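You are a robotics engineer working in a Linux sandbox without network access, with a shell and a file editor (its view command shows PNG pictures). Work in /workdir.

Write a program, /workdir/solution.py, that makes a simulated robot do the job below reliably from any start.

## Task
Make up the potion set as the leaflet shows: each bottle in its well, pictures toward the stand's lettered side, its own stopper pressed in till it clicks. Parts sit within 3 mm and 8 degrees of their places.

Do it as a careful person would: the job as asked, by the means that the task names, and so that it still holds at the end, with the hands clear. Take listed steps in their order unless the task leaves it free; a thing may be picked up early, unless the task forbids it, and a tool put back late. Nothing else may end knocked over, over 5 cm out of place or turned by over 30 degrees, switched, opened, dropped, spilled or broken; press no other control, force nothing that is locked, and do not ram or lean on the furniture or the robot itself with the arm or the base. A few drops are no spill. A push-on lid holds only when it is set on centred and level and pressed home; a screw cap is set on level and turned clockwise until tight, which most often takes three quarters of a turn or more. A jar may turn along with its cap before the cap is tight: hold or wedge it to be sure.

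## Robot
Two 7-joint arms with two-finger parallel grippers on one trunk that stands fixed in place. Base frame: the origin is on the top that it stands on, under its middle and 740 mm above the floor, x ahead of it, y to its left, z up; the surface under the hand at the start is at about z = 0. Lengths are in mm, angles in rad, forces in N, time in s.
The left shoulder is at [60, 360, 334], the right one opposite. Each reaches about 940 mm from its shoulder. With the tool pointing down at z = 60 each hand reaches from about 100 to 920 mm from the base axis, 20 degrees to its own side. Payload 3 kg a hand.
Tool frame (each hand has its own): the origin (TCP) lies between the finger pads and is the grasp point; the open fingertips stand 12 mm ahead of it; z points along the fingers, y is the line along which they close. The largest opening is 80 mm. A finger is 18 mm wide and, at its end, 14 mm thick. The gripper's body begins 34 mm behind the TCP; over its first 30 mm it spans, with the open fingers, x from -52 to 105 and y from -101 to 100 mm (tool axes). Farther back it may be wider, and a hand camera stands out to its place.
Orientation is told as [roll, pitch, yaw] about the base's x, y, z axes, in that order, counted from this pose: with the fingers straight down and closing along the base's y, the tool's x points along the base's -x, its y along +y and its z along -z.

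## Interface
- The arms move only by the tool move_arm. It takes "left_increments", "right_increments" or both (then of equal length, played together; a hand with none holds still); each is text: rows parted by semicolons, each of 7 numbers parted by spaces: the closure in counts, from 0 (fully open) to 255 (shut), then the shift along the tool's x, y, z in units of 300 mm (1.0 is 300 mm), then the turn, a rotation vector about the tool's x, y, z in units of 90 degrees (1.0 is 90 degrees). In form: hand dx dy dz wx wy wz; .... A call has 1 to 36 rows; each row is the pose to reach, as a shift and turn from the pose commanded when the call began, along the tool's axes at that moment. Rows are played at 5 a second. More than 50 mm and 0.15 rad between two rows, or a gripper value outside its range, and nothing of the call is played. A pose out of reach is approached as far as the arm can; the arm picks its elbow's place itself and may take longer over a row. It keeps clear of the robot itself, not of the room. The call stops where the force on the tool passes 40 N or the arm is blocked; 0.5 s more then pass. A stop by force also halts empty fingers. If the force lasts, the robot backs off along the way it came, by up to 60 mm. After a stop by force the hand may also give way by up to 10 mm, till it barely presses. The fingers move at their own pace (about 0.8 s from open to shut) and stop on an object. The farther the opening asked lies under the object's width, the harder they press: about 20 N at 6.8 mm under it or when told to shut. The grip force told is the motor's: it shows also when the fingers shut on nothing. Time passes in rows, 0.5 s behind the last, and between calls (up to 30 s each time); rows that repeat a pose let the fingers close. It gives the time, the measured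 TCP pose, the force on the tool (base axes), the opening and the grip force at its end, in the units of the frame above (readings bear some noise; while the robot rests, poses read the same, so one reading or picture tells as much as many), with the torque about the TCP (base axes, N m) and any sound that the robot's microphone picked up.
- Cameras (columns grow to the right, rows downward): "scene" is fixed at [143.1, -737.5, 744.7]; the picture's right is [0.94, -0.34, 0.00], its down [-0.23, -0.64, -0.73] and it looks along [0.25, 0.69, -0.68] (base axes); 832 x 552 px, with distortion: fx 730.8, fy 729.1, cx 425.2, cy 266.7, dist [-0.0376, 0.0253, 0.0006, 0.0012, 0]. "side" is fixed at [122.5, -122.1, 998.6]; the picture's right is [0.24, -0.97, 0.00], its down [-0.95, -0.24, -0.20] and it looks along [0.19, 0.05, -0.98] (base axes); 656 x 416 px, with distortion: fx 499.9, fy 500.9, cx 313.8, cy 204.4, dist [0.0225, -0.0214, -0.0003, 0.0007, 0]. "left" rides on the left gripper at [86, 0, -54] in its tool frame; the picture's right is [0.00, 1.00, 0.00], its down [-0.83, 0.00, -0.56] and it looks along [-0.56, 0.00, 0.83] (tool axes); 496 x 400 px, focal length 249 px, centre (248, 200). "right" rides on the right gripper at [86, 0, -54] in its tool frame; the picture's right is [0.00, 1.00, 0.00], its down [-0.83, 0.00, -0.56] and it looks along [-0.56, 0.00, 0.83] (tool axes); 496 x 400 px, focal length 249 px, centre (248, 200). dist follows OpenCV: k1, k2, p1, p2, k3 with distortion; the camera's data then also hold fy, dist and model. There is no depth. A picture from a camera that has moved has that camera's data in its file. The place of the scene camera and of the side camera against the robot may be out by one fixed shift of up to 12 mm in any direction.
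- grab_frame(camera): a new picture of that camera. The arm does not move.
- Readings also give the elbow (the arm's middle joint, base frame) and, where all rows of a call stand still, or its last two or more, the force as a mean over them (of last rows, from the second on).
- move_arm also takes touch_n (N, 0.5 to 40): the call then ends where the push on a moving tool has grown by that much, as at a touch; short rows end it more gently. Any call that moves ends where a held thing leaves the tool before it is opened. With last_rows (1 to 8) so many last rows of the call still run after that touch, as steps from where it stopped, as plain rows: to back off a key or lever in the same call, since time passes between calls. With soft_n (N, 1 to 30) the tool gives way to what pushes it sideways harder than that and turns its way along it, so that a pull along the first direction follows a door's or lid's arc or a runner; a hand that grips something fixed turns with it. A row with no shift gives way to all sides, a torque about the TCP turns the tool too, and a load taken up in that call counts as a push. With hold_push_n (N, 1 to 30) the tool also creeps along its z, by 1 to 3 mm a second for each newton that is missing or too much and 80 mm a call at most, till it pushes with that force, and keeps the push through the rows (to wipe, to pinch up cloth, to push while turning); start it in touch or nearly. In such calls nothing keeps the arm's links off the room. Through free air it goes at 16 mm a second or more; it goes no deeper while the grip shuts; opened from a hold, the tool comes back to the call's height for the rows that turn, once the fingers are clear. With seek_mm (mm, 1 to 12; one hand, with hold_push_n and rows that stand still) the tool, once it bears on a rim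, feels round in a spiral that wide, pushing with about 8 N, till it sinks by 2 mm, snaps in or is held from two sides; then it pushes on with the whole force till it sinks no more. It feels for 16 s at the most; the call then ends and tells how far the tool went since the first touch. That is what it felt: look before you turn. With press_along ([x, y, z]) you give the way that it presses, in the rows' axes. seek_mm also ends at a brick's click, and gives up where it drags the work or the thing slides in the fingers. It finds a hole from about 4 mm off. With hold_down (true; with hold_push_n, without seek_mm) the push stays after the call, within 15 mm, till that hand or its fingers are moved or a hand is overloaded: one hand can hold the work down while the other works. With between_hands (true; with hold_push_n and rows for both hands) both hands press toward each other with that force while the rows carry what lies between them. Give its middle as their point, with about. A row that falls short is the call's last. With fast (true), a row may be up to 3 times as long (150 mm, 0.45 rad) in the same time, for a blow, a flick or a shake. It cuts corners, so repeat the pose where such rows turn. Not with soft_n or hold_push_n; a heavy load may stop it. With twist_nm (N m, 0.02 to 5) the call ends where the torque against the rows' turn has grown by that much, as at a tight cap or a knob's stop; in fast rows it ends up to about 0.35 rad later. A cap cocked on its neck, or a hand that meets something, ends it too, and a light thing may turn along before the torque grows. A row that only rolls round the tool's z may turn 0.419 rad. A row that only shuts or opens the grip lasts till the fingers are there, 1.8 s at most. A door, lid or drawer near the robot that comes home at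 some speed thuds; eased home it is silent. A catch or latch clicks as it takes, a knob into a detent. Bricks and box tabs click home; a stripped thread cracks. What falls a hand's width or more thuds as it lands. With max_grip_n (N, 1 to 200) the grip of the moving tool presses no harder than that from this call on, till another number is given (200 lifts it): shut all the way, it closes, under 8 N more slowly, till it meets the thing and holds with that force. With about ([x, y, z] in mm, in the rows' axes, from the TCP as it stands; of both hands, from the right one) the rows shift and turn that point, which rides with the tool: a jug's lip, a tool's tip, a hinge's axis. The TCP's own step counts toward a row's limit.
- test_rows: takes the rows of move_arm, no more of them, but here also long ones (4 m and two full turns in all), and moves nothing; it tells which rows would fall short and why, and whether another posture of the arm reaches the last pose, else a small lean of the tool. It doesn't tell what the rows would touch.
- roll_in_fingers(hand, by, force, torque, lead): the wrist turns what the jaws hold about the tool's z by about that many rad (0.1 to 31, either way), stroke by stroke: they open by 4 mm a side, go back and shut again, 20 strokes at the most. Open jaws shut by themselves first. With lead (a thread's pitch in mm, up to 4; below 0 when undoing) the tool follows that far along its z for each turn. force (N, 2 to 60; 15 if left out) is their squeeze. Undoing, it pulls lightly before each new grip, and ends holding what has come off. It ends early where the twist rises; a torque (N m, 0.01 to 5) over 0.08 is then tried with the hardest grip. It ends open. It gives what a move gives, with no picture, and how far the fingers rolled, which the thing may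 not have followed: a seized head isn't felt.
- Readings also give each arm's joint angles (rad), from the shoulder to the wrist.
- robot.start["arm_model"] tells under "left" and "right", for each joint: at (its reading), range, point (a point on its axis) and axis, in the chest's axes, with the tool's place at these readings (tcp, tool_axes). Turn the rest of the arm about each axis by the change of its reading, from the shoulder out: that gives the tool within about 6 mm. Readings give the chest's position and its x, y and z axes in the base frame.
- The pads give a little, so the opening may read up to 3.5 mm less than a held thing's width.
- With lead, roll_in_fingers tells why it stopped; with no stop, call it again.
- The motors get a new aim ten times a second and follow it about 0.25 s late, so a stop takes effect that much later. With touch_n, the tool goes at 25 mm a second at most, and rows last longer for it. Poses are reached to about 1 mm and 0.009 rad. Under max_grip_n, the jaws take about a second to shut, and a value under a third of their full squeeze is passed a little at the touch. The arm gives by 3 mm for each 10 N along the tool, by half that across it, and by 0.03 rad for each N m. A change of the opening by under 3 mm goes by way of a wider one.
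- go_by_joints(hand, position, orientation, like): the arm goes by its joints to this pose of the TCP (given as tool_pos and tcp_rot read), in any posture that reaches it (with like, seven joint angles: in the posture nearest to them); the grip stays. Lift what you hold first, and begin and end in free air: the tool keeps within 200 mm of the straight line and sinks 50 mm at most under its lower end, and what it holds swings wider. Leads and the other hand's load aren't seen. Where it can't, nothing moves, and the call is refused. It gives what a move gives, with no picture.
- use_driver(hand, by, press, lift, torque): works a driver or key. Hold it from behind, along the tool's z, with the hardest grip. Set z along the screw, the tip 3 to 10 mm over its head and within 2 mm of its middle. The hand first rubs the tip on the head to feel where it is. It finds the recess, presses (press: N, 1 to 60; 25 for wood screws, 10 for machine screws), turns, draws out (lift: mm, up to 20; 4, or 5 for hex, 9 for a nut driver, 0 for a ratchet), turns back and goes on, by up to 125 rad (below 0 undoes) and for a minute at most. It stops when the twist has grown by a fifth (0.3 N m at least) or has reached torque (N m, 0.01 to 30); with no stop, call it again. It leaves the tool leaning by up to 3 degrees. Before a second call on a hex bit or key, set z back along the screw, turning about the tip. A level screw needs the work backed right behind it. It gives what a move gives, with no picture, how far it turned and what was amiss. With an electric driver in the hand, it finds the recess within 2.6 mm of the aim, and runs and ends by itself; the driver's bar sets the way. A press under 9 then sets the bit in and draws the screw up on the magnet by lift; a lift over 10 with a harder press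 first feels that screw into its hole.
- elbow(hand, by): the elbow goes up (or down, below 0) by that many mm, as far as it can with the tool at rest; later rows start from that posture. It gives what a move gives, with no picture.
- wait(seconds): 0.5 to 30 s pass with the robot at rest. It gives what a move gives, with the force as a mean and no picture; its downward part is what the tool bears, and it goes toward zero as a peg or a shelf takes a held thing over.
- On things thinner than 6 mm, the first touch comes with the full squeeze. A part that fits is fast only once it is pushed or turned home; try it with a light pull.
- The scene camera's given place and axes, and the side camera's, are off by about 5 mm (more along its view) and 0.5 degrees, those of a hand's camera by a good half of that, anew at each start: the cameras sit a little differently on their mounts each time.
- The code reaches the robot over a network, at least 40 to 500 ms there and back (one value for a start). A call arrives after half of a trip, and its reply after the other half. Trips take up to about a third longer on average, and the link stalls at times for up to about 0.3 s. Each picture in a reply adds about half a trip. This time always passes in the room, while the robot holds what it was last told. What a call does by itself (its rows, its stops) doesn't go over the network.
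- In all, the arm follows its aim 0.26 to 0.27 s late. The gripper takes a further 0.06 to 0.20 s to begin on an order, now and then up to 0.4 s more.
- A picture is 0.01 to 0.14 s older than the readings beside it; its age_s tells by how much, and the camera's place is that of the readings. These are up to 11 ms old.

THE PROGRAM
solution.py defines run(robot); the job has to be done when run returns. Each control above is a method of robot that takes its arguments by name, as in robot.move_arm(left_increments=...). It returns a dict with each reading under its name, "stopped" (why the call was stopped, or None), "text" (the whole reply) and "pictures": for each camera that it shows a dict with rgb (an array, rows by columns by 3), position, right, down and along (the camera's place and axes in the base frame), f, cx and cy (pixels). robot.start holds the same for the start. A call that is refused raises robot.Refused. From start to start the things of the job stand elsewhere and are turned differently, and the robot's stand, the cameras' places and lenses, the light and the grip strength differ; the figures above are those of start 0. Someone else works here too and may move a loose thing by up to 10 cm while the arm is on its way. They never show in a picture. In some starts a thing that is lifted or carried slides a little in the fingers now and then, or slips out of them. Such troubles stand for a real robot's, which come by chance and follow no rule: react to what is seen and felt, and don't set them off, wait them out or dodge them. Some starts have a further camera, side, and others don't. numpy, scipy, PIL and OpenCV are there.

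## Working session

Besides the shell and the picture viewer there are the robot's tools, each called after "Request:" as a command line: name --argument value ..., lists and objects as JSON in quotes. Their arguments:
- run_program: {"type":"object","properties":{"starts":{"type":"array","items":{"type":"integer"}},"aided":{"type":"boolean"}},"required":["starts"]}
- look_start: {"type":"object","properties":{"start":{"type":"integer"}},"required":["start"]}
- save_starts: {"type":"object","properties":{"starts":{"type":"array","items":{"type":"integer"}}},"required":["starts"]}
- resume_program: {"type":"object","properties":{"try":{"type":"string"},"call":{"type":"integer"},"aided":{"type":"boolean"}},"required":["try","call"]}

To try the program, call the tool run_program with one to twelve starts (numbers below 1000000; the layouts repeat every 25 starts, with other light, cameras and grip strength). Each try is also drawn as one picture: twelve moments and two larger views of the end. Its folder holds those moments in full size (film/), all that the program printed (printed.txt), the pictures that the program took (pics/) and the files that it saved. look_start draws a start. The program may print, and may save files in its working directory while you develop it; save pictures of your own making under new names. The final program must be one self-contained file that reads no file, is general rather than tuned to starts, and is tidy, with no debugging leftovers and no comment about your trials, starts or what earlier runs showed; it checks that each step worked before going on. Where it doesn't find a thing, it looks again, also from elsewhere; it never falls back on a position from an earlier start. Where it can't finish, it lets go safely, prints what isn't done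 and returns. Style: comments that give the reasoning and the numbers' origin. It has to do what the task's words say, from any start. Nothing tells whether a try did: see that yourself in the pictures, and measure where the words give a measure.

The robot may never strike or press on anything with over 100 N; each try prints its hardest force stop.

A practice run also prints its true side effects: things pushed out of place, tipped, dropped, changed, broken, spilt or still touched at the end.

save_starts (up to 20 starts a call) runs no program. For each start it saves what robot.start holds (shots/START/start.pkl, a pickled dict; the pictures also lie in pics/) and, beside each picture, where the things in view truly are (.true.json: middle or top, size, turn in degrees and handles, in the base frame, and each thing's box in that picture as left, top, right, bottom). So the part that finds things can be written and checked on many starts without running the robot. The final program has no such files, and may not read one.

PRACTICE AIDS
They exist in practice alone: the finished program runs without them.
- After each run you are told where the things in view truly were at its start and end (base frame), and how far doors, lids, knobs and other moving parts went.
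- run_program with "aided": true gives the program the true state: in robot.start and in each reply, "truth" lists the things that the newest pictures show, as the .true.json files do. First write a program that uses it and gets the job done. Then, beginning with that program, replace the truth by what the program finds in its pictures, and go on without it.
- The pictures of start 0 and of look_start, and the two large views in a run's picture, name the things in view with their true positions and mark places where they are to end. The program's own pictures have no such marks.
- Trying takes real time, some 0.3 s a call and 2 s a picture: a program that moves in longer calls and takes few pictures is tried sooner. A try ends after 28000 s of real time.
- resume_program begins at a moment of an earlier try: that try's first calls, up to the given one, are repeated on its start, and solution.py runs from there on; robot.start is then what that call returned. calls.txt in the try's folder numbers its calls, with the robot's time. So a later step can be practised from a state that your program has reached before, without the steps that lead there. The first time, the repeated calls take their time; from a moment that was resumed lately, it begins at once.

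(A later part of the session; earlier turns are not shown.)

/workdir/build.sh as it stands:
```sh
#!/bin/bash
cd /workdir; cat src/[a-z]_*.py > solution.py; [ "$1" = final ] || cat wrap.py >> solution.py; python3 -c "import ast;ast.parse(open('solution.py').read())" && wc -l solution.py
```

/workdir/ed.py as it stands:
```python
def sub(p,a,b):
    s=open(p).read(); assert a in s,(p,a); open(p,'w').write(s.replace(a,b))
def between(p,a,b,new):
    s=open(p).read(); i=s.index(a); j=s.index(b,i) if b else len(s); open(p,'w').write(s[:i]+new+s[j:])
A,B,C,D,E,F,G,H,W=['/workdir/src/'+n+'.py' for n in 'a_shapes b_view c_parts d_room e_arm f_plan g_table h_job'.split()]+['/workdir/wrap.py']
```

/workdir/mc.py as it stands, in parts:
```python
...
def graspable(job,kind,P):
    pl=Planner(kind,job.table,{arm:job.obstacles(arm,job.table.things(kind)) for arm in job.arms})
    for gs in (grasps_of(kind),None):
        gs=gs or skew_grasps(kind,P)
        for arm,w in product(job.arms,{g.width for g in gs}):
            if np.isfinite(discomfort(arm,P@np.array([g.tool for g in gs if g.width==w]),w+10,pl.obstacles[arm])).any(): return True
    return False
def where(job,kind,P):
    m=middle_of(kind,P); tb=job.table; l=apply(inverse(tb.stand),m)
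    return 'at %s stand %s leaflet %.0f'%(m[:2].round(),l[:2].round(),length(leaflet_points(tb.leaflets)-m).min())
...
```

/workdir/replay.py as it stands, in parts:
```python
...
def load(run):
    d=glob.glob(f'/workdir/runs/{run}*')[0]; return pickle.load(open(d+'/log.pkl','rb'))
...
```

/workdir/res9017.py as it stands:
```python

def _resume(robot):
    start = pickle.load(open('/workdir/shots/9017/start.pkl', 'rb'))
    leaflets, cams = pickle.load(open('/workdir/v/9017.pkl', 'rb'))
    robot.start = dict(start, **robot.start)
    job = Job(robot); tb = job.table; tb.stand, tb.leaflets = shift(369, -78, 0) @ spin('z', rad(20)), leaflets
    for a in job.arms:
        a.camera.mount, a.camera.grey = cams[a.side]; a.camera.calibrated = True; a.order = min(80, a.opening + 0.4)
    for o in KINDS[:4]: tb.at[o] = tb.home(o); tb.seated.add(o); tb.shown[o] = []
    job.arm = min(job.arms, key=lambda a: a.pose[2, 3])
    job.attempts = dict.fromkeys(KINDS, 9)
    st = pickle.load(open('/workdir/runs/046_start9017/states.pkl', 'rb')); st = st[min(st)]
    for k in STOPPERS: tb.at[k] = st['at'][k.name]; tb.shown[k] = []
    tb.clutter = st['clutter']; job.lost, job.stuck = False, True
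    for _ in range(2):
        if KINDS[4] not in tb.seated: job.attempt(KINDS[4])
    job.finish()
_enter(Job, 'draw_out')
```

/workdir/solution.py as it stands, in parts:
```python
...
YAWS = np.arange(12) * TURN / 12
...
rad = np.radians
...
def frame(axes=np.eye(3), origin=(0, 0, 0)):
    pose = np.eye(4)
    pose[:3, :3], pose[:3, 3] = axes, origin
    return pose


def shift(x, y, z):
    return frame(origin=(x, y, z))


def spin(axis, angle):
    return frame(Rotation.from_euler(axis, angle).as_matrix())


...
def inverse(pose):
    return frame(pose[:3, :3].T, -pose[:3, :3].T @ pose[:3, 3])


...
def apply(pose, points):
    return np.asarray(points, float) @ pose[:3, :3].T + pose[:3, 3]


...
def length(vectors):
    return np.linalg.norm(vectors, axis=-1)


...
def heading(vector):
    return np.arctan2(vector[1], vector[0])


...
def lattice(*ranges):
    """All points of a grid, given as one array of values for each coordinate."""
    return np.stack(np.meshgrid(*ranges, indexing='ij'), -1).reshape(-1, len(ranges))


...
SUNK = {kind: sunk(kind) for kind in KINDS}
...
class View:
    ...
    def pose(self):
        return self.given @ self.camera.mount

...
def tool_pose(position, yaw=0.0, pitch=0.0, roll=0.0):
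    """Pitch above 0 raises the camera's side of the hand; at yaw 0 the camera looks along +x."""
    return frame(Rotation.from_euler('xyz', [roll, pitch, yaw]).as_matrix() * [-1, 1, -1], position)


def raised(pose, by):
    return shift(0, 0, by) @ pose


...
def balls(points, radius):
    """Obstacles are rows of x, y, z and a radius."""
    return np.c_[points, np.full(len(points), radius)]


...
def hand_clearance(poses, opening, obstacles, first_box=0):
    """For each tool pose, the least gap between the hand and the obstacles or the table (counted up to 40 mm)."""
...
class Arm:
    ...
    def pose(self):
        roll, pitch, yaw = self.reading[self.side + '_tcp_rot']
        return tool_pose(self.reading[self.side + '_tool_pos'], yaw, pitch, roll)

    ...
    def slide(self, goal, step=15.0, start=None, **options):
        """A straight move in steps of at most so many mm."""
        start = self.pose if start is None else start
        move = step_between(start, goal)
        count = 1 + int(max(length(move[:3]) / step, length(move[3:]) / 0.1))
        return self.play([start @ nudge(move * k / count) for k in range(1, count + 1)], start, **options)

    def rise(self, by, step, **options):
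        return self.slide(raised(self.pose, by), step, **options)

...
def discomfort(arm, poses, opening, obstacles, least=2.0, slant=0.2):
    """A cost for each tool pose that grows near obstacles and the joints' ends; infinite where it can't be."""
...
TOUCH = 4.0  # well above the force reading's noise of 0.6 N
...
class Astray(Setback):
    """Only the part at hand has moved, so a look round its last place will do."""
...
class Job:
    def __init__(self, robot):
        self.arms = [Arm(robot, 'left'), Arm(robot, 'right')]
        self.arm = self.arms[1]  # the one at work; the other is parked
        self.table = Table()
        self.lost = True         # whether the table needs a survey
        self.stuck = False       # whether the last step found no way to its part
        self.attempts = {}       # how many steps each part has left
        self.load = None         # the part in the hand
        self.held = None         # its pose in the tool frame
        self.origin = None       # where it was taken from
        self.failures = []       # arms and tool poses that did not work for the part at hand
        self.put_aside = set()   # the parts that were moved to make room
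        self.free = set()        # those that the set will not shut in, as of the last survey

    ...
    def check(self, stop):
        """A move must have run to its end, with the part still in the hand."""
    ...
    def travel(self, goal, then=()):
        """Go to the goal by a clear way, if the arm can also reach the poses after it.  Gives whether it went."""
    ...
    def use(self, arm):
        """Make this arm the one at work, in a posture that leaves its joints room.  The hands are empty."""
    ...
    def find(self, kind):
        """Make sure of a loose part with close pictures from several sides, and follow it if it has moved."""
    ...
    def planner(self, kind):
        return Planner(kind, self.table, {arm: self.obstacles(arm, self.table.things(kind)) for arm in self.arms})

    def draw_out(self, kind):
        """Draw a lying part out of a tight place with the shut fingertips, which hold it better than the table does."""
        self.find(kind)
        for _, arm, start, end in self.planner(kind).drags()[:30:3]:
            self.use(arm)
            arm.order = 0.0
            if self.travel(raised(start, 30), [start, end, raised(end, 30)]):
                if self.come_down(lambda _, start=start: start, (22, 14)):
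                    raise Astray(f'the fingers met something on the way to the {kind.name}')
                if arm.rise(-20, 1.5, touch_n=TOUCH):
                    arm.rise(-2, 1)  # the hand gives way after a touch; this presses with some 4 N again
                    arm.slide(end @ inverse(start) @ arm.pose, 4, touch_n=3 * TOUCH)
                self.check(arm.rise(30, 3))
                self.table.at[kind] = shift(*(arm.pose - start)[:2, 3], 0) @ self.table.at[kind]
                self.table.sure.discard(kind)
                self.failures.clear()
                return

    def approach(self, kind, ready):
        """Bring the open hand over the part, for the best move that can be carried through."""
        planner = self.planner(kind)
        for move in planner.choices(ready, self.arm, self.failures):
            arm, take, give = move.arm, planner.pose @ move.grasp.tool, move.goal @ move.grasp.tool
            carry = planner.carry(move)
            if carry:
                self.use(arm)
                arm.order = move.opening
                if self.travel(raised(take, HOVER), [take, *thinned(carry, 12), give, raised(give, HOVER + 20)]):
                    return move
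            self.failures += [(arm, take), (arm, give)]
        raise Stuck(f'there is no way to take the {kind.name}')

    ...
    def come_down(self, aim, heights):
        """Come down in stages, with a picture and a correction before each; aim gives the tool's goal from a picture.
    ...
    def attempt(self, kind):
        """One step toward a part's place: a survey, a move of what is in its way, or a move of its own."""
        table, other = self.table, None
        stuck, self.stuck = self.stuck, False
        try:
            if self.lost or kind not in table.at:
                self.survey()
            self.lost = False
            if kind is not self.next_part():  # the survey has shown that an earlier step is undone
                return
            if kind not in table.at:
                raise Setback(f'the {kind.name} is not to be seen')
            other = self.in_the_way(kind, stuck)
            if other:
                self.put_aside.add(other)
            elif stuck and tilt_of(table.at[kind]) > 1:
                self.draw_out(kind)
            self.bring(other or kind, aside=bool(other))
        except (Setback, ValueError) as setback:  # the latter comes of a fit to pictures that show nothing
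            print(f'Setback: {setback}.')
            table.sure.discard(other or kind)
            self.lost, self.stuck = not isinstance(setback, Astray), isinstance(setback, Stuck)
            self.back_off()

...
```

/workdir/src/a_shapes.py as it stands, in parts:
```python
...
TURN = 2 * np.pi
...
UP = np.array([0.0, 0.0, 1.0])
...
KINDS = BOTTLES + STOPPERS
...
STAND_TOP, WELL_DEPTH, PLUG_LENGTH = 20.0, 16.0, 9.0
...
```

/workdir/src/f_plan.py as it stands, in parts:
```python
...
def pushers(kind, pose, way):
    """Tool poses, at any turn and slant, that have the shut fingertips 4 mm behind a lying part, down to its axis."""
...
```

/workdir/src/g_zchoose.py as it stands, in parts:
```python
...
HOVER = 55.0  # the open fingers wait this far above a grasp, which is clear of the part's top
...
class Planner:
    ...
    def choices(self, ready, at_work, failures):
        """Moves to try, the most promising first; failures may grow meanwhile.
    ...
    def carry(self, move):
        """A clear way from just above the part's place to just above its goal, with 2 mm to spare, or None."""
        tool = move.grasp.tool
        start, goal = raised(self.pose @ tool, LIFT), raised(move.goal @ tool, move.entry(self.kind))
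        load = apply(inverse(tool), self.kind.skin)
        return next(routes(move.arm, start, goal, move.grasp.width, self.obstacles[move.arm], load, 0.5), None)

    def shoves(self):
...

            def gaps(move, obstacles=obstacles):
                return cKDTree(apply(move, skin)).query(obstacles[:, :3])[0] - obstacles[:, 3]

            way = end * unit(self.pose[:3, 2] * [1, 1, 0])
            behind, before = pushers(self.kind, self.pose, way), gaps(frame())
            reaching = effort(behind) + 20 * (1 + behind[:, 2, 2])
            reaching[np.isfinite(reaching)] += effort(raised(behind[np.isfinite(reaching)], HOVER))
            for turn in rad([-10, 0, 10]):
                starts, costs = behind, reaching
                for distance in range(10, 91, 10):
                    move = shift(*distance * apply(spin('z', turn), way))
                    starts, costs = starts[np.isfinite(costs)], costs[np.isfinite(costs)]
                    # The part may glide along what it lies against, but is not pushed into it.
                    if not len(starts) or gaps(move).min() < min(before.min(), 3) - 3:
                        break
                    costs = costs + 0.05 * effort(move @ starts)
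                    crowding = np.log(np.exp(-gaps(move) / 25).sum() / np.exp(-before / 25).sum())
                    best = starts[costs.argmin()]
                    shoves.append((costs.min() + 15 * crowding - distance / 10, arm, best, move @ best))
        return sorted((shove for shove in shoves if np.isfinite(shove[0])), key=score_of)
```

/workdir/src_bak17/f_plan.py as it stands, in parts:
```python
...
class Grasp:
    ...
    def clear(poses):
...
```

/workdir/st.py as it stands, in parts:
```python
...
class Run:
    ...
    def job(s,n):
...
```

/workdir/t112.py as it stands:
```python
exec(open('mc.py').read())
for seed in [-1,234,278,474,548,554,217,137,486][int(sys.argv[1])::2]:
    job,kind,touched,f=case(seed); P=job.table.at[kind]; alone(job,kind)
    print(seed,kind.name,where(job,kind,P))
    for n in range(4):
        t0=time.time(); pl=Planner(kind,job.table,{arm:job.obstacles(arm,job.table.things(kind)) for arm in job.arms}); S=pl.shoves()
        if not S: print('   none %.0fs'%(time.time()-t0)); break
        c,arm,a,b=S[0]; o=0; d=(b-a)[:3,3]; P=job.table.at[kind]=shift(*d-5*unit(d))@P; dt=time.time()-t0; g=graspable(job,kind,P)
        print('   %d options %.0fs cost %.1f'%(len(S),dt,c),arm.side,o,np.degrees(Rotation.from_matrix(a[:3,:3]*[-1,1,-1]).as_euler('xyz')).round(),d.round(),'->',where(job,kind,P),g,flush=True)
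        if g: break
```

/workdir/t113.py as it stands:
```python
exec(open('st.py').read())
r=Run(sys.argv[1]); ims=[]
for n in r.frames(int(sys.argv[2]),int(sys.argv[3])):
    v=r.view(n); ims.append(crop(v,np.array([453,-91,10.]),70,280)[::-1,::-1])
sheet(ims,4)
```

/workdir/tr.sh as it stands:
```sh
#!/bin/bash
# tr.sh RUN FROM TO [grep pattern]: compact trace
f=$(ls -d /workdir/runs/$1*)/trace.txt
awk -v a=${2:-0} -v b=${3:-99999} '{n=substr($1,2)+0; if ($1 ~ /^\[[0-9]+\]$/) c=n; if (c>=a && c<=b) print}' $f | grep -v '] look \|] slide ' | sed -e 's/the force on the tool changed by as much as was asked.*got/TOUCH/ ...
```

```bash
cd /workdir; python3 - <<'E'
exec(open('ed.py').read())
Z='/workdir/src/g_zchoose.py'
between(F,'def pushers','def discomfort','''def touches(pose):
    """Tool poses, at any turn and slant, in which the shut fingertips bear on a lying part, 21 mm from its foot.

    There a stopper has a groove between its collar and its head, which their lowest edge gets into.
    """
    point, slants, poses = apply(pose, [0, 0, 21]), rad(np.arange(-20, 21, 10)), []
    for angles in lattice(heading(pose[:, 2]) + YAWS, slants, slants):
        tool = tool_pose(point, *angles)
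        x, y, z = pose[:3, 2] @ tool[:3, :3]
        to_edge = np.clip(10 * z, -1, 1) / max(abs(x) / 9, abs(y) / 14)
        poses.append(tool @ shift(to_edge * x, to_edge * y, -point[2] - 11))
    return np.array(poses)


''')
between(Z,'    def shoves',None,'''    def drags(self):
        """Ways to draw a lying part out into the open under the shut fingertips, the best first.

        It goes along its own axis, since crosswise it would roll out from under them.
        Each way is its cost, the arm, and the tool's poses at the start and the end.
        """
        skin, tools, drags = apply(self.pose, self.kind.skin), touches(self.pose), []
        for arm, obstacles in self.obstacles.items():
            def effort(poses, arm=arm, obstacles=obstacles):
                return discomfort(arm, poses, 0, obstacles, slant=0.4)

            def gaps(move, obstacles=obstacles):
                return cKDTree(apply(move, skin)).query(obstacles[:, :3])[0] - obstacles[:, 3]

            touching = effort(tools) + effort(raised(tools, 30)) + 50 * (1 + tools[:, 2, 2])
            for turn in rad([-10, 0, 10, 170, 180, 190]):
                starts, costs, before = tools, touching, gaps(frame())
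                for distance in range(10, 91, 10):
                    move = shift(*distance * spin('z', heading(self.pose[:, 2]) + turn)[:3, 0])
                    starts, costs = starts[np.isfinite(costs)], costs[np.isfinite(costs)]
                    # The part may glide along what it lies against, but is not drawn into it.
                    if not len(starts) or gaps(move).min() < min(before.min(), 3) - 3:
                        break
                    costs = costs + 0.05 * effort(move @ starts)
                    crowding = np.log(np.exp(-gaps(move) / 25).sum() / np.exp(-before / 25).sum())
                    best = starts[costs.argmin()]
                    drags.append((costs.min() + 15 * crowding - distance / 10, arm, best, move @ best))
        return sorted((drag for drag in drags if np.isfinite(drag[0])), key=score_of)
''')
E
sed -i 's/pl.shoves()/pl.drags()/' t112.py
export OMP_NUM_THREADS=1 OPENBLAS_NUM_THREADS=1; (timeout 550 python3 t112.py 0 > v/m0.txt 2>&1 & timeout 550 python3 t112.py 1 > v/m1.txt 2>&1; wait); cat v/m0.txt v/m1.txt; ./build.sh; cat res9017.py >> solution.py
```

```text
-1 crystal stopper at [452. -91.] stand [ 73. -41.] leaflet 59
   52 options 5s cost -8.5 left 0 [ 10.  10. -34.] [-73. -53.   0.] -> at [ 383. -141.] stand [ -8. -64.] leaflet 127 True
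278 toadstool stopper at [69.  7.] stand [-254.  180.] leaflet 443
   none 1s
548 round bottle at [276. -61.] stand [-81.  47.] leaflet 238
   62 options 11s cost -14.7 left 0 [  0. -10. -77.] [83. 35.  0.] -> at [354. -28.] stand [ 4. 52.] leaflet 160 True
217 eyeball stopper at [518. 142.] stand [-315.  139.] leaflet 31
   24 options 4s cost 2.1 left 0 [ 20.   0. -50.] [-15.  13.   0.] -> at [507. 152.] stand [-324.  127.] leaflet 42 True
486 eyeball stopper at [71.  8.] stand [136. 318.] leaflet 439
   none 1s
234 eyeball stopper at [71.  7.] stand [ -67. -211.] leaflet 379
   none 1s
474 eyeball stopper at [413. -83.] stand [-80.  47.] leaflet 113
   86 options 6s cost -25.9 right 0 [-20.  20. -31.] [17. 88.  0.] -> at [429.   1.] stand [-163.   65.] leaflet 101 True
554 pumpkin stopper at [ 527. -114.] stand [106.  59.] leaflet 42
   42 options 5s cost -5.6 left 0 [-20.   0.   8.] [17. 78.  0.] -> at [543. -40.] stand [119. 133.] leaflet 23 True
137 eyeball stopper at [447. -31.] stand [127. -10.] leaflet 80
   76 options 8s cost -32.4 left 0 [-10.  10.  48.] [-84.  33.   0.] -> at [368.   0.] stand [157.  70.] leaflet 153 True
2381 solution.py
```

Request:
resume_program --try "044_start9017" --call 304

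```text
start 9017: the program ran to its end; ended at 676 s after 153 calls; force stops 0; side effects: none; picture: runs/048_start9017/film.png
truly, at the start (base frame, mm): potion stand middle [368.0, -78.0, 10.0], turned 20.0 degrees; round potion bottle middle [234.0, 33.0, 35.0], turned 156.0 degrees; square potion bottle middle [111.0, -150.0, 35.0], turned -173.0 degrees; six-sided potion bottle middle [355.0, 78.0, 35.0], turned 62.0 degrees; oval potion bottle middle [334.0, 193.0, 35.0], turned 16.0 degrees; toadstool stopper middle [92.0, 56.0, 20.0], turned 79.0 degrees; pumpkin stopper middle [388.0, -211.0, 21.0], turned -138.0 degrees; crystal stopper middle [325.0, -270.0, 25.0], turned -96.0 degrees; eyeball stopper middle [41.0, -145.0, 20.0], turned -122.0 degrees; leaflet middle [606.0, -123.0, 133.0], turned -91.0 degrees; leaflet middle [595.0, 433.0, 133.0], turned -90.0 degrees; ghost shade middle [346.0, 303.0, 48.0], turned -100.0 degrees
truly, at the end (base frame, mm): potion stand middle [369.0, -77.0, 10.0], turned 20.0 degrees; round potion bottle middle [343.0, -87.0, 39.0], turned 16.0 degrees; square potion bottle middle [448.0, -48.0, 39.0], turned 20.0 degrees; six-sided potion bottle middle [290.0, -107.0, 39.0], turned 20.0 degrees; oval potion bottle middle [395.0, -67.0, 39.0], turned 19.0 degrees; toadstool stopper middle [92.0, 56.0, 20.0], turned 79.0 degrees; pumpkin stopper middle [388.0, -211.0, 21.0], turned -138.0 degrees; crystal stopper middle [449.0, -93.0, 10.0], turned 117.0 degrees; eyeball stopper middle [41.0, -145.0, 20.0], turned -122.0 degrees
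Setback: there is no way to take the crystal stopper.
Setback: there is no way to take the crystal stopper.
Not in place: crystal stopper, toadstool stopper, eyeball stopper, pumpkin stopper.
calls 153 real 210 s ['276384']
```

```bash
cd /workdir; W=170 ./tr.sh 048_start9017 0 200 'move.* w 0.0|SETB|search_prop' | grep -B2 -A6 TOUCH; python3 - <<'E'
import pickle
s,l=pickle.load(open('/workdir/runs/048_start9017/log.pkl','rb'))
for n,k,r in l:
    if n=='move_arm' and r['stopped']: print(r['stopped']); break
E
```

```text
[27] move left 2 T t 462.4 [458.0, -96.7, 51.5] [0.351, 0.174, -0.046] F [0.2, 0.4, -0.5] w 0.0 29.4 
[29] move left 2 T t 463.6 [456.4, -98.5, 44.9] [0.351, 0.174, -0.047] F [-0.8, 0.3, 0.3] w 0.0 28.9 
[30] move left 14 T t 466.7 [457.4, -97.7, 31.6] [0.351, 0.174, -0.047] F [0.9, -0.2, 0.3] w 0.0 29.3 ["stopped in row 12 (left hand): TOUCH"]
[31] move left 2 {} t 467.7 [457.6, -97.9, 31.3] [0.351, 0.173, -0.045] F [1.5, 0.4, 3.4] w 0.0 30.0 
[32] move left 8 {'touch_n': 12.0} t 469.9 [432.5, -115.9, 29.4] [0.351, 0.174, -0.047] F [0.3, 0.1, 0.2] w 0.0 29.1 
[33] move left 11 {} t 472.8 [432.5, -116.4, 60.1] [0.351, 0.174, -0.047] F [-0.1, -0.7, 1.0] w 0.0 28.7 
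[36] move left 11 {} t 476.3 [425.4, -108.3, 170.9] [-0.005, 0.124, -0.002] F [-0.2, 0.2, -0.4] w 0.0 29.6 
[40] move left 17 {} t 481.1 [448.7, -34.0, 152.0] [-0.001, -0.367, -1.833] F [0.1, 0.2, 0.5] w 0.0 29.2 
[41] search_propped crystal stopper None score 0.00
--
[125] move left 3 T t 613.2 [466.0, -90.8, 55.3] [0.346, 0.173, -0.593] F [-0.3, -0.1, 0.4] w 0.0 29.1 
[127] move left 3 T t 614.7 [466.1, -91.0, 46.2] [0.354, 0.173, -0.583] F [-1.4, -0.2, 1.2] w 0.0 29.2 
[128] move left 14 T t 617.6 [466.2, -91.6, 34.1] [0.354, 0.173, -0.583] F [0.4, -1.3, 0.3] w 0.0 29.5 ["stopped in row 11 (left hand): TOUCH"]
[129] move left 3 {} t 618.8 [466.1, -91.9, 34.1] [0.354, 0.171, -0.583] F [0.9, 0.2, 4.0] w 0.0 30.0 
[130] move left 6 {'touch_n': 12.0} t 620.6 [449.6, -103.6, 31.8] [0.354, 0.173, -0.583] F [-1.1, -0.3, 1.7] w 0.0 29.5 
[131] move left 11 {} t 623.4 [449.2, -103.5, 61.6] [0.354, 0.173, -0.581] F [-0.2, -0.1, 0.5] w 0.0 29.5 
[134] move left 11 {} t 627.2 [414.5, -133.1, 171.4] [-0.002, 0.124, -0.7] F [0.3, 1.0, -0.2] w 0.0 29.5 
[138] move left 15 {} t 631.8 [464.7, -71.6, 165.0] [0.002, -0.136, -2.354] F [0.1, -0.4, 1.0] w 0.0 29.3 
[139] search_propped crystal stopper [470.8 -83.78 11.82] yaw 79.3 tilt 94.4 score 0.58
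stopped in row 12 (left hand): the force on the tool changed by as much as was asked; the commanded pose now lies on the row's line, as far along as the tool got
```

```bash
cd /workdir; python3 - <<'E'
exec(open('ed.py').read())
Z='/workdir/src/g_zchoose.py'
between(F,'def touches','def discomfort','''def pushers(kind, pose, forward):
    """Tool poses, at any turn and slant, in which an edge of the shut fingertips is just behind a lying part.

    The edge stays 6 mm above the part's axis, to leave the hand all the room there is.  At that
    height it clears a stopper's plug, and gets behind its collar.
    """
    along = kind.height + 2 if not forward else -3 if kind.is_bottle else PLUG_LENGTH - 3
    way, slants, poses = pose[:3, 2] * (1 if forward else -1), rad(np.arange(-30, 31, 10)), []
    for angles in lattice(heading(way) + np.arange(24) * TURN / 24, slants, slants):
        tool = tool_pose(apply(pose, [0, 0, along]) + 6 * UP, *angles)
        x, y, _ = way @ tool[:3, :3]
        to_edge = 1 / max(abs(x) / 9, abs(y) / 14)
        poses.append(tool @ shift(-to_edge * x, -to_edge * y, -12))
    return np.array(poses)


''')
between(Z,'    def drags',None,'''    def shoves(self):
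        """Ways to push a lying part out into the open, the best first.

        It goes along its own axis, since crosswise it would roll off.  Each
        way is its cost, the arm, and the tool's poses at the start and the end.
        """
        skin, shoves = apply(self.pose, self.kind.skin), []
        for (arm, obstacles), forward in product(self.obstacles.items(), (True, False)):
            def effort(poses, arm=arm, obstacles=obstacles):
                return discomfort(arm, poses, 0, obstacles, slant=0.55)

            def gaps(move, obstacles=obstacles):
                return cKDTree(apply(move, skin)).query(obstacles[:, :3])[0] - obstacles[:, 3]

            behind, before = pushers(self.kind, self.pose, forward), gaps(frame())
            reaching = effort(behind) + 30 * (1 + behind[:, 2, 2])
            reaching[np.isfinite(reaching)] += effort(raised(behind[np.isfinite(reaching)], HOVER))
            for turn in rad([-10, 0, 10] if forward else [170, 180, 190]):
                starts, costs = behind, reaching
                for distance in range(10, 91, 10):
                    move = shift(*distance * spin('z', heading(self.pose[:, 2]) + turn)[:3, 0])
                    starts, costs = starts[np.isfinite(costs)], costs[np.isfinite(costs)]
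                    # The part may glide along what it lies against, but is not pushed into it.
                    if not len(starts) or gaps(move).min() < min(before.min(), 3) - 3:
                        break
                    costs = costs + 0.05 * effort(move @ starts)
                    crowding = np.log(np.exp(-gaps(move) / 25).sum() / np.exp(-before / 25).sum())
                    best = starts[costs.argmin()]
                    shoves.append((costs.min() + 15 * crowding - distance / 5, arm, best, move @ best))
        return sorted((shove for shove in shoves if np.isfinite(shove[0])), key=score_of)
''')
E
sed -i 's/pl.drags()/pl.shoves()/; s/\[-1,234,278,474,548,554,217,137,486\]/[-1,474,548,554,217,137]/; s/range(4)/range(3)/' t112.py
export OMP_NUM_THREADS=1 OPENBLAS_NUM_THREADS=1; time (timeout 550 python3 t112.py 0 > v/m0.txt 2>&1 & timeout 550 python3 t112.py 1 > v/m1.txt 2>&1; wait); cat v/m0.txt v/m1.txt
```

```text
-1 crystal stopper at [452. -91.] stand [ 73. -41.] leaflet 59
   36 options 11s cost -15.4 right 0 [30.  0. -4.] [-73. -53.   0.] -> at [ 383. -141.] stand [ -8. -64.] leaflet 127 True
548 round bottle at [276. -61.] stand [-81.  47.] leaflet 238
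   62 options 15s cost -22.7 left 0 [  0. -10. -92.] [83. 35.  0.] -> at [354. -28.] stand [ 4. 52.] leaflet 160 True
217 eyeball stopper at [518. 142.] stand [-315.  139.] leaflet 31
   6 options 10s cost 2.5 right 0 [ 10.   0. -35.] [ 5. -9.  0.] -> at [521. 138.] stand [-311.  141.] leaflet 28 False
   none 9s
474 eyeball stopper at [413. -83.] stand [-80.  47.] leaflet 113
   98 options 17s cost -35.5 left 0 [ -10.  -20. -136.] [17. 88.  0.] -> at [429.   1.] stand [-163.   65.] leaflet 101 True
554 pumpkin stopper at [ 527. -114.] stand [106.  59.] leaflet 42
   36 options 12s cost -3.4 left 0 [-30.  20.  23.] [11. 49.  0.] -> at [537. -70.] stand [114. 103.] leaflet 31 True
137 eyeball stopper at [447. -31.] stand [127. -10.] leaflet 80
   76 options 17s cost -40.3 right 0 [-20.  10.  48.] [-84.  33.   0.] -> at [368.   0.] stand [157.  70.] leaflet 153 True
real	0m55.757s
user	1m41.499s
sys	0m1.535s
```

```bash
cd /workdir; python3 - <<'E'
exec(open('ed.py').read())
between(H,'    def draw_out','    def approach','''    def push_out(self, kind):
        """Push a lying part with the shut fingertips, out of a place where they can't get round it."""
        self.find(kind)
        for _, arm, start, end in self.planner(kind).shoves()[:30:3]:
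            self.use(arm)
            arm.order = 0.0
            if self.travel(raised(start, 30), [start, end, raised(end, 30)]):
                if self.come_down(lambda _, start=start: start, (22, 14)):
                    raise Astray(f'the fingers met something on the way to the {kind.name}')
                arm.slide(raised(start, -2), 1.5, touch_n=TOUCH)
                arm.slide(end @ inverse(start) @ arm.pose, 4, touch_n=2 * TOUCH)
                self.check(arm.rise(30, 3))
                self.failures.clear()
                self.find(kind)
                return

''')
sub(H,'self.draw_out(kind)','self.push_out(kind)'); sub('res9017.py','draw_out','push_out'); sub('res9017.py','range(2)','range(3)')
E
./build.sh; cat res9017.py >> solution.py
```

```text
2383 solution.py
```

Request:
resume_program --try "044_start9017" --call 304

```text
start 9017: the program ran to its end; ended at 864 s after 246 calls; force stops 0; side effects: none; picture: runs/049_start9017/film.png
truly, at the start (base frame, mm): potion stand middle [368.0, -78.0, 10.0], turned 20.0 degrees; round potion bottle middle [234.0, 33.0, 35.0], turned 156.0 degrees; square potion bottle middle [111.0, -150.0, 35.0], turned -173.0 degrees; six-sided potion bottle middle [355.0, 78.0, 35.0], turned 62.0 degrees; oval potion bottle middle [334.0, 193.0, 35.0], turned 16.0 degrees; toadstool stopper middle [92.0, 56.0, 20.0], turned 79.0 degrees; pumpkin stopper middle [388.0, -211.0, 21.0], turned -138.0 degrees; crystal stopper middle [325.0, -270.0, 25.0], turned -96.0 degrees; eyeball stopper middle [41.0, -145.0, 20.0], turned -122.0 degrees; leaflet middle [606.0, -123.0, 133.0], turned -91.0 degrees; leaflet middle [595.0, 433.0, 133.0], turned -90.0 degrees; ghost shade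 middle [346.0, 303.0, 48.0], turned -100.0 degrees
truly, at the end (base frame, mm): potion stand middle [369.0, -77.0, 10.0], turned 20.0 degrees; round potion bottle middle [343.0, -87.0, 39.0], turned 16.0 degrees; square potion bottle middle [448.0, -48.0, 39.0], turned 21.0 degrees; six-sided potion bottle middle [290.0, -107.0, 39.0], turned 20.0 degrees; oval potion bottle middle [395.0, -67.0, 39.0], turned 19.0 degrees; toadstool stopper middle [92.0, 56.0, 20.0], turned 79.0 degrees; pumpkin stopper middle [388.0, -211.0, 21.0], turned -138.0 degrees; crystal stopper middle [437.0, -93.0, 10.0], turned 125.0 degrees; eyeball stopper middle [41.0, -145.0, 20.0], turned -122.0 degrees
Setback: there is no way to take the crystal stopper.
Setback: there is no way to take the crystal stopper.
Setback: there is no way to take the crystal stopper.
Not in place: crystal stopper, toadstool stopper, eyeball stopper, pumpkin stopper.
calls 246 real 334 s ['308080']
```

```bash
cd /workdir; W=170 ./tr.sh 049_start9017 0 300 'move.* w 0.0|SETB|search_prop|push_out' | grep -B4 -A5 TOUCH | cut -c1-150; python3 t113.py 049 17 48
```

```text
[16] search_propped crystal stopper [473.79 -80.2 11.13] yaw -55.0 tilt 92.3 score 0.62
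[25] move left 14 {} t 474.0 [476.2, -85.6, 60.8] [0.518, -0.007, -0.052] F [-0.5, -0.2, -0.5] w 0.0 28.0 
[27] move left 3 T t 475.4 [478.6, -84.1, 51.3] [0.524, 0.0, -0.051] F [0.2, 0.4, -0.6] w 0.0 27.8 
[29] move left 2 T t 476.7 [477.6, -85.0, 44.0] [0.524, 0.0, -0.052] F [-0.8, 0.3, 0.3] w 0.0 27.3 
[30] move left 11 T t 479.0 [477.9, -85.0, 36.3] [0.522, 0.0, -0.052] F [1.0, 0.1, 0.8] w 0.0 27.5 ["stopped in row 9 (left hand): TOUCH"]
[31] move left 13 {'touch_n': 8.0} t 482.2 [437.7, -115.8, 36.0] [0.523, 0.0, -0.05] F [0.8, -0.6, 0.0] w 0.0 28.4 
[32] move left 11 {} t 485.1 [438.2, -114.6, 65.7] [0.524, 0.0, -0.053] F [-0.6, -0.2, 0.6] w 0.0 28.0 
[35] move left 11 {} t 488.6 [448.3, -91.9, 172.6] [0.001, 0.124, 0.005] F [0.3, 0.7, -0.3] w 0.0 28.3 
[39] move left 15 {} t 493.1 [452.0, -12.6, 150.8] [0.004, -0.363, -1.573] F [0.4, -0.6, -0.3] w 0.0 28.3 
[40] search_propped crystal stopper None score 0.00
--
[113] search_propped crystal stopper [473.15 -80.29 11.33] yaw -56.6 tilt 93.3 score 0.67
[122] move left 14 {} t 639.9 [476.7, -85.2, 59.5] [0.522, -0.005, -0.061] F [0.4, 0.6, -0.1] w 0.0 29.7 
[124] move left 3 T t 641.4 [476.8, -84.7, 51.8] [0.527, 0.004, -0.061] F [0.5, 0.3, 0.7] w 0.0 29.4 
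[126] move left 2 T t 642.5 [476.8, -84.5, 44.3] [0.522, -0.005, -0.061] F [0.7, -0.3, -1.1] w 0.0 29.6 
[127] move left 12 T t 645.8 [477.4, -85.6, 29.5] [0.52, 0.004, -0.068] F [-0.9, -0.1, 2.2] w 0.0 29.2 ["stopped in row 12 (left hand): TOUCH"]
[128] move left 13 {'touch_n': 8.0} t 649.0 [436.1, -114.0, 28.8] [0.52, 0.004, -0.068] F [0.5, -1.2, -0.5] w 0.0 29.5 
[129] move left 11 {} t 652.0 [436.6, -115.5, 58.5] [0.52, 0.004, -0.068] F [0.6, 0.1, -0.9] w 0.0 29.5 
[132] move left 12 {} t 655.8 [448.6, -90.9, 172.2] [0.002, 0.119, 0.002] F [0.4, 0.1, 0.6] w 0.0 29.1 
[136] move left 15 {} t 660.3 [451.3, -13.5, 151.6] [-0.002, -0.365, -1.569] F [-0.7, 0.2, -1.0] w 0.0 30.1 
[137] search_propped crystal stopper None score 0.00
--
[217] move left 33 {} t 802.3 [394.4, -120.3, 52.2] [-0.349, -0.342, 2.119] F [0.0, -0.3, -0.6] w 0.0 28.1 
[219] move left 3 T t 803.7 [394.7, -122.0, 42.1] [-0.345, -0.349, 2.119] F [0.6, 0.4, -0.1] w 0.0 27.8 
[221] move left 2 T t 804.9 [393.1, -121.1, 33.5] [-0.354, -0.352, 2.123] F [-0.2, 0.0, 0.0] w 0.0 28.4 
[222] move left 11 T t 807.7 [394.2, -121.1, 18.8] [-0.346, -0.349, 2.119] F [-0.1, -0.8, -0.2] w 0.0 28.2 
[223] move left 13 {'touch_n': 8.0} t 809.7 [409.4, -116.0, 19.2] [-0.346, -0.349, 2.119] F [0.3, 0.2, 0.0] w 0.0 28.2 ["stopped in row 6 (left hand):
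[224] move left 10 {} t 812.3 [409.7, -115.5, 48.8] [-0.346, -0.347, 2.119] F [0.4, -1.0, 0.4] w 0.0 28.2 
[227] move left 13 {} t 816.2 [455.5, -72.7, 172.0] [-0.005, 0.124, 2.178] F [-0.3, -0.1, -0.3] w 0.0 28.0 
[231] move left 18 {} t 821.3 [388.1, -9.2, 151.3] [-0.009, -0.365, -2.004] F [0.4, 0.4, 0.2] w 0.0 28.2 
[232] search_propped crystal stopper [458.76 -81.83 10.1 ] yaw 114.5 tilt 91.9 score 0.58
[235] move left 19 {} t 827.2 [406.6, -145.2, 111.2] [-0.004, -0.365, -0.173] F [0.6, -0.3, 0.3] w 0.0 27.7 
```

View /workdir/v/a.png

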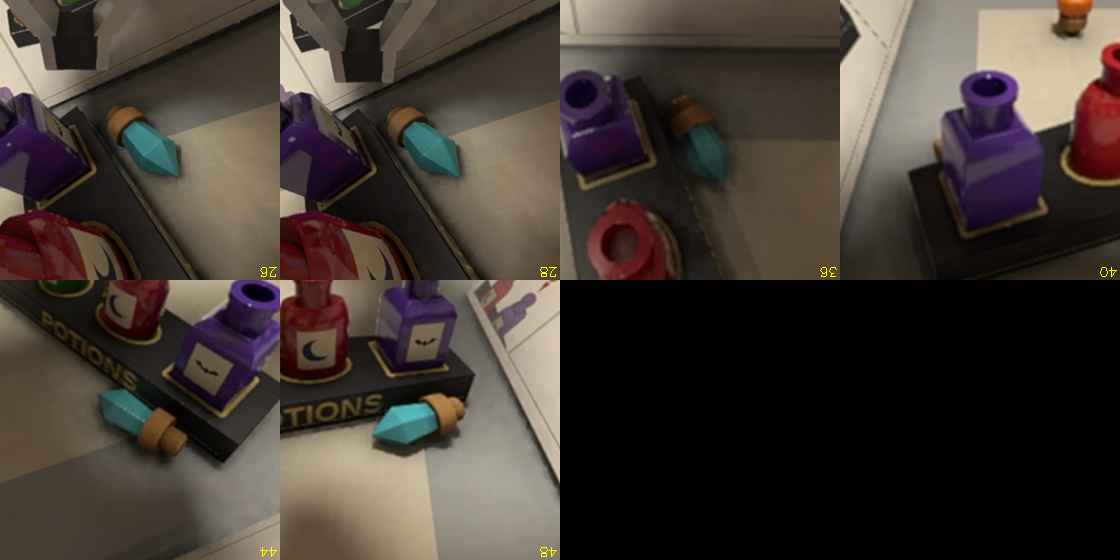

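```bash
cd /workdir; W=200 ./tr.sh 049_start9017 137 165 'SETB|search_prop|test|bring' | cut -c1-190 | head -20; cat > t114.py <<'E'
exec(open('mc.py').read())
r=Run('049'); print(sorted(r.states)); job=r.job(sorted(r.states)[1]); k=KINDS[4]; P=job.table.at[k]
print(where(job,k,P),np.degrees(heading(P[:,2])),graspable(job,k,P))
pl=job.planner(k); t0=time.time()
for i,m in enumerate(pl.choices(True,job.arm,[])):
    T=P@m.grasp.tool
    if i<6: print('%.0fs'%(time.time()-t0),m.arm.side,round(m.cost,1),m.grasp.width,T[:3,3].round(),np.degrees(Rotation.from_matrix(T[:3,:3]*[-1,1,-1]).as_euler('xyz')).round(),bool(pl.carry(m)))
E
python3 t114.py
```

```text
[137] search_propped crystal stopper None score 0.00
[141] search_propped crystal stopper [450.81 -83.01 10.58] yaw -50.8 tilt 91.3 score 0.68
[145] search_propped crystal stopper [451.42 -84. 11.81] yaw -47.5 tilt 93.7 score 0.69
[145] == bring crystal stopper {'aside': False}
[145] SETBACK there is no way to take the crystal stopper
[48, 145, 240]
at [431. -97.] stand [ 51. -39.] leaflet 80 -148.07251430093402 False
```

```bash
cd /workdir; python3 - <<'E'
exec(open('ed.py').read())
Z='/workdir/src/g_zchoose.py'
between(F,'def pushers','def discomfort','''def pushers(kind, pose, forward):
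    """Tool poses, at any turn and slant, in which an edge of the shut fingertips is just behind a lying part.

    The edge stays 6 mm above the part's axis, to leave the hand all the room there is.  At that
    height it passes over a stopper's plug, and gets behind its collar.
    """
    foot = 0 if kind.is_bottle else PLUG_LENGTH
    end = apply(pose, [0, 0, foot if forward else kind.height]) + 6 * UP
    way, slants, tools = pose[:3, 2] * (1 if forward else -1), rad(np.arange(-30, 31, 10)), []
    for angles in lattice(heading(way) + np.arange(24) * TURN / 24, slants, slants):
        tool = tool_pose(end, *angles)
        x, y, _ = way @ tool[:3, :3]
        to_edge = 1 / max(abs(x) / 9, abs(y) / 14)
        tools.append(tool @ shift(-to_edge * x, -to_edge * y, -12))
    # A slanting finger overhangs the part, so each pose backs off until it comes down 3 mm clear of it.
    tools, body = np.array(tools), balls(apply(pose, kind.corners[kind.corners[:, 2] > foot - 0.1 + (foot > 0) * 0.2]), 0)
    for _ in range(8):
        close = hand_clearance(tools, 0, body) < 3
        tools[close] = shift(*-1.5 * way) @ tools[close]
    return tools[~close]


''')
sub(F,'''    foot = 0 if kind.is_bottle else PLUG_LENGTH
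    end = apply(pose, [0, 0, foot if forward else kind.height]) + 6 * UP
''','''    body = (kind if kind.is_bottle else SUNK[kind]).corners
    end = apply(pose, [0, 0, body[:, 2].min() if forward else kind.height]) + 6 * UP
''')
sub(F,'''    tools, body = np.array(tools), balls(apply(pose, kind.corners[kind.corners[:, 2] > foot - 0.1 + (foot > 0) * 0.2]), 0)
''','''    tools = np.array(tools)
''')
sub(F,'hand_clearance(tools, 0, body) < 3','hand_clearance(tools, 0, balls(apply(pose, body), 0)) < 3')
sub(Z,'''    def shoves(self):
        """Ways to push a lying part out into the open, the best first.
''','''    def shoves(self, trap):
        """Ways to push a lying part into the open, away from the place where it got stuck, the best first.
''')
sub(Z,'''            for turn in rad([-10, 0, 10] if forward else [170, 180, 190]):
                starts, costs = behind, reaching
                for distance in range(10, 91, 10):
                    move = shift(*distance * spin('z', heading(self.pose[:, 2]) + turn)[:3, 0])
''','''            for turn in rad([-10, 0, 10]):
                starts, costs = behind, reaching + 8 * (turn != 0)  # pushed askew, it soon slips past the edge
                for distance in np.arange(10, 91, 10) * (1 if forward else -1):
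                    move = shift(*distance * spin('z', heading(self.pose[:, 2]) + turn)[:3, 0])
''')
sub(Z,'''                    best = starts[costs.argmin()]
                    shoves.append((costs.min() + 15 * crowding - distance / 5, arm, best, move @ best))
''','''                    best, away = starts[costs.argmin()], length((move @ self.pose - trap)[:2, 3])
                    shoves.append((costs.min() + 15 * crowding - 0.4 * away, arm, best, move @ best))
''')
sub(H,'''        for _, arm, start, end in self.planner(kind).shoves()[:30:3]:
''','''        trap = self.traps.setdefault(kind, self.table.at[kind])
        for _, arm, start, end in self.planner(kind).shoves(trap)[:30:2]:
''')
sub(H,'''        self.free = set()        #''','''        self.traps = {}          # where parts lay that had to be pushed out
        self.free = set()        #''')
E
sed -i 's/pl.shoves()/pl.shoves(P0)/; s/alone(job,kind)/alone(job,kind); P0=P/' t112.py
export OMP_NUM_THREADS=1 OPENBLAS_NUM_THREADS=1; (timeout 550 python3 t112.py 0 > v/m0.txt 2>&1 & timeout 550 python3 t112.py 1 > v/m1.txt 2>&1; wait); cat v/m0.txt v/m1.txt; ./build.sh; cat res9017.py >> solution.py
```

```text
-1 crystal stopper at [452. -91.] stand [ 73. -41.] leaflet 59
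   14 options 13s cost -2.5 right 0 [ 20.  30. -19.] [27. 13.  0.] -> at [474. -80.] stand [ 98. -38.] leaflet 37 False
   4 options 16s cost -1.7 right 0 [ 20.  30. -19.] [9. 4. 0.] -> at [479. -78.] stand [103. -38.] leaflet 33 False
   none 15s
548 round bottle at [276. -61.] stand [-81.  47.] leaflet 238
   62 options 24s cost -34.7 left 0 [  0.   0. 118.] [88. 20.  0.] -> at [358. -42.] stand [ 3. 37.] leaflet 155 False
   108 options 37s cost -64.5 right 0 [-20.   0. -47.] [88. 20.  0.] -> at [441. -23.] stand [88. 26.] leaflet 73 False
   72 options 24s cost -73.7 right 0 [-10.   0. -47.] [29.  7.  0.] -> at [466. -18.] stand [112.  23.] leaflet 50 True
217 eyeball stopper at [518. 142.] stand [-315.  139.] leaflet 31
   8 options 24s cost 0.9 right 0 [ 10.   0. -35.] [ 6. -8.  0.] -> at [521. 139.] stand [-312.  142.] leaflet 27 False
   none 25s
474 eyeball stopper at [413. -83.] stand [-80.  47.] leaflet 113
   98 options 35s cost -52.1 left 0 [ -10.  -30. -136.] [ 2. 90.  0.] -> at [414.   2.] stand [-165.   50.] leaflet 116 True
554 pumpkin stopper at [ 527. -114.] stand [106.  59.] leaflet 42
   36 options 26s cost -5.5 left 0 [-30.  20.  23.] [11. 49.  0.] -> at [537. -70.] stand [114. 103.] leaflet 31 True
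137 eyeball stopper at [447. -31.] stand [127. -10.] leaflet 80
   76 options 29s cost -53.7 right 0 [-20.  10.  48.] [-88.  18.   0.] -> at [364. -14.] stand [143.  74.] leaflet 160 True
2391 solution.py
```

Request:
resume_program --try "044_start9017" --call 304

```text
start 9017: the program ran to its end; ended at 805 s after 206 calls; force stops 0; side effects: none; picture: runs/050_start9017/film.png
truly, at the start (base frame, mm): potion stand middle [368.0, -78.0, 10.0], turned 20.0 degrees; round potion bottle middle [234.0, 33.0, 35.0], turned 156.0 degrees; square potion bottle middle [111.0, -150.0, 35.0], turned -173.0 degrees; six-sided potion bottle middle [355.0, 78.0, 35.0], turned 62.0 degrees; oval potion bottle middle [334.0, 193.0, 35.0], turned 16.0 degrees; toadstool stopper middle [92.0, 56.0, 20.0], turned 79.0 degrees; pumpkin stopper middle [388.0, -211.0, 21.0], turned -138.0 degrees; crystal stopper middle [325.0, -270.0, 25.0], turned -96.0 degrees; eyeball stopper middle [41.0, -145.0, 20.0], turned -122.0 degrees; leaflet middle [606.0, -123.0, 133.0], turned -91.0 degrees; leaflet middle [595.0, 433.0, 133.0], turned -90.0 degrees; ghost shade middle [346.0, 303.0, 48.0], turned -100.0 degrees
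truly, at the end (base frame, mm): potion stand middle [369.0, -77.0, 10.0], turned 20.0 degrees; round potion bottle middle [343.0, -87.0, 39.0], turned 16.0 degrees; square potion bottle middle [448.0, -48.0, 39.0], turned 20.0 degrees; six-sided potion bottle middle [290.0, -107.0, 39.0], turned 20.0 degrees; oval potion bottle middle [395.0, -67.0, 39.0], turned 19.0 degrees; toadstool stopper middle [92.0, 56.0, 20.0], turned 79.0 degrees; pumpkin stopper middle [388.0, -211.0, 21.0], turned -138.0 degrees; crystal stopper middle [469.0, -86.0, 10.0], turned 111.0 degrees; eyeball stopper middle [41.0, -145.0, 20.0], turned -122.0 degrees
Setback: there is no way to take the crystal stopper.
Setback: there is no way to take the crystal stopper.
Setback: there is no way to take the crystal stopper.
Not in place: crystal stopper, toadstool stopper, eyeball stopper, pumpkin stopper.
calls 206 real 324 s ['297304']
```

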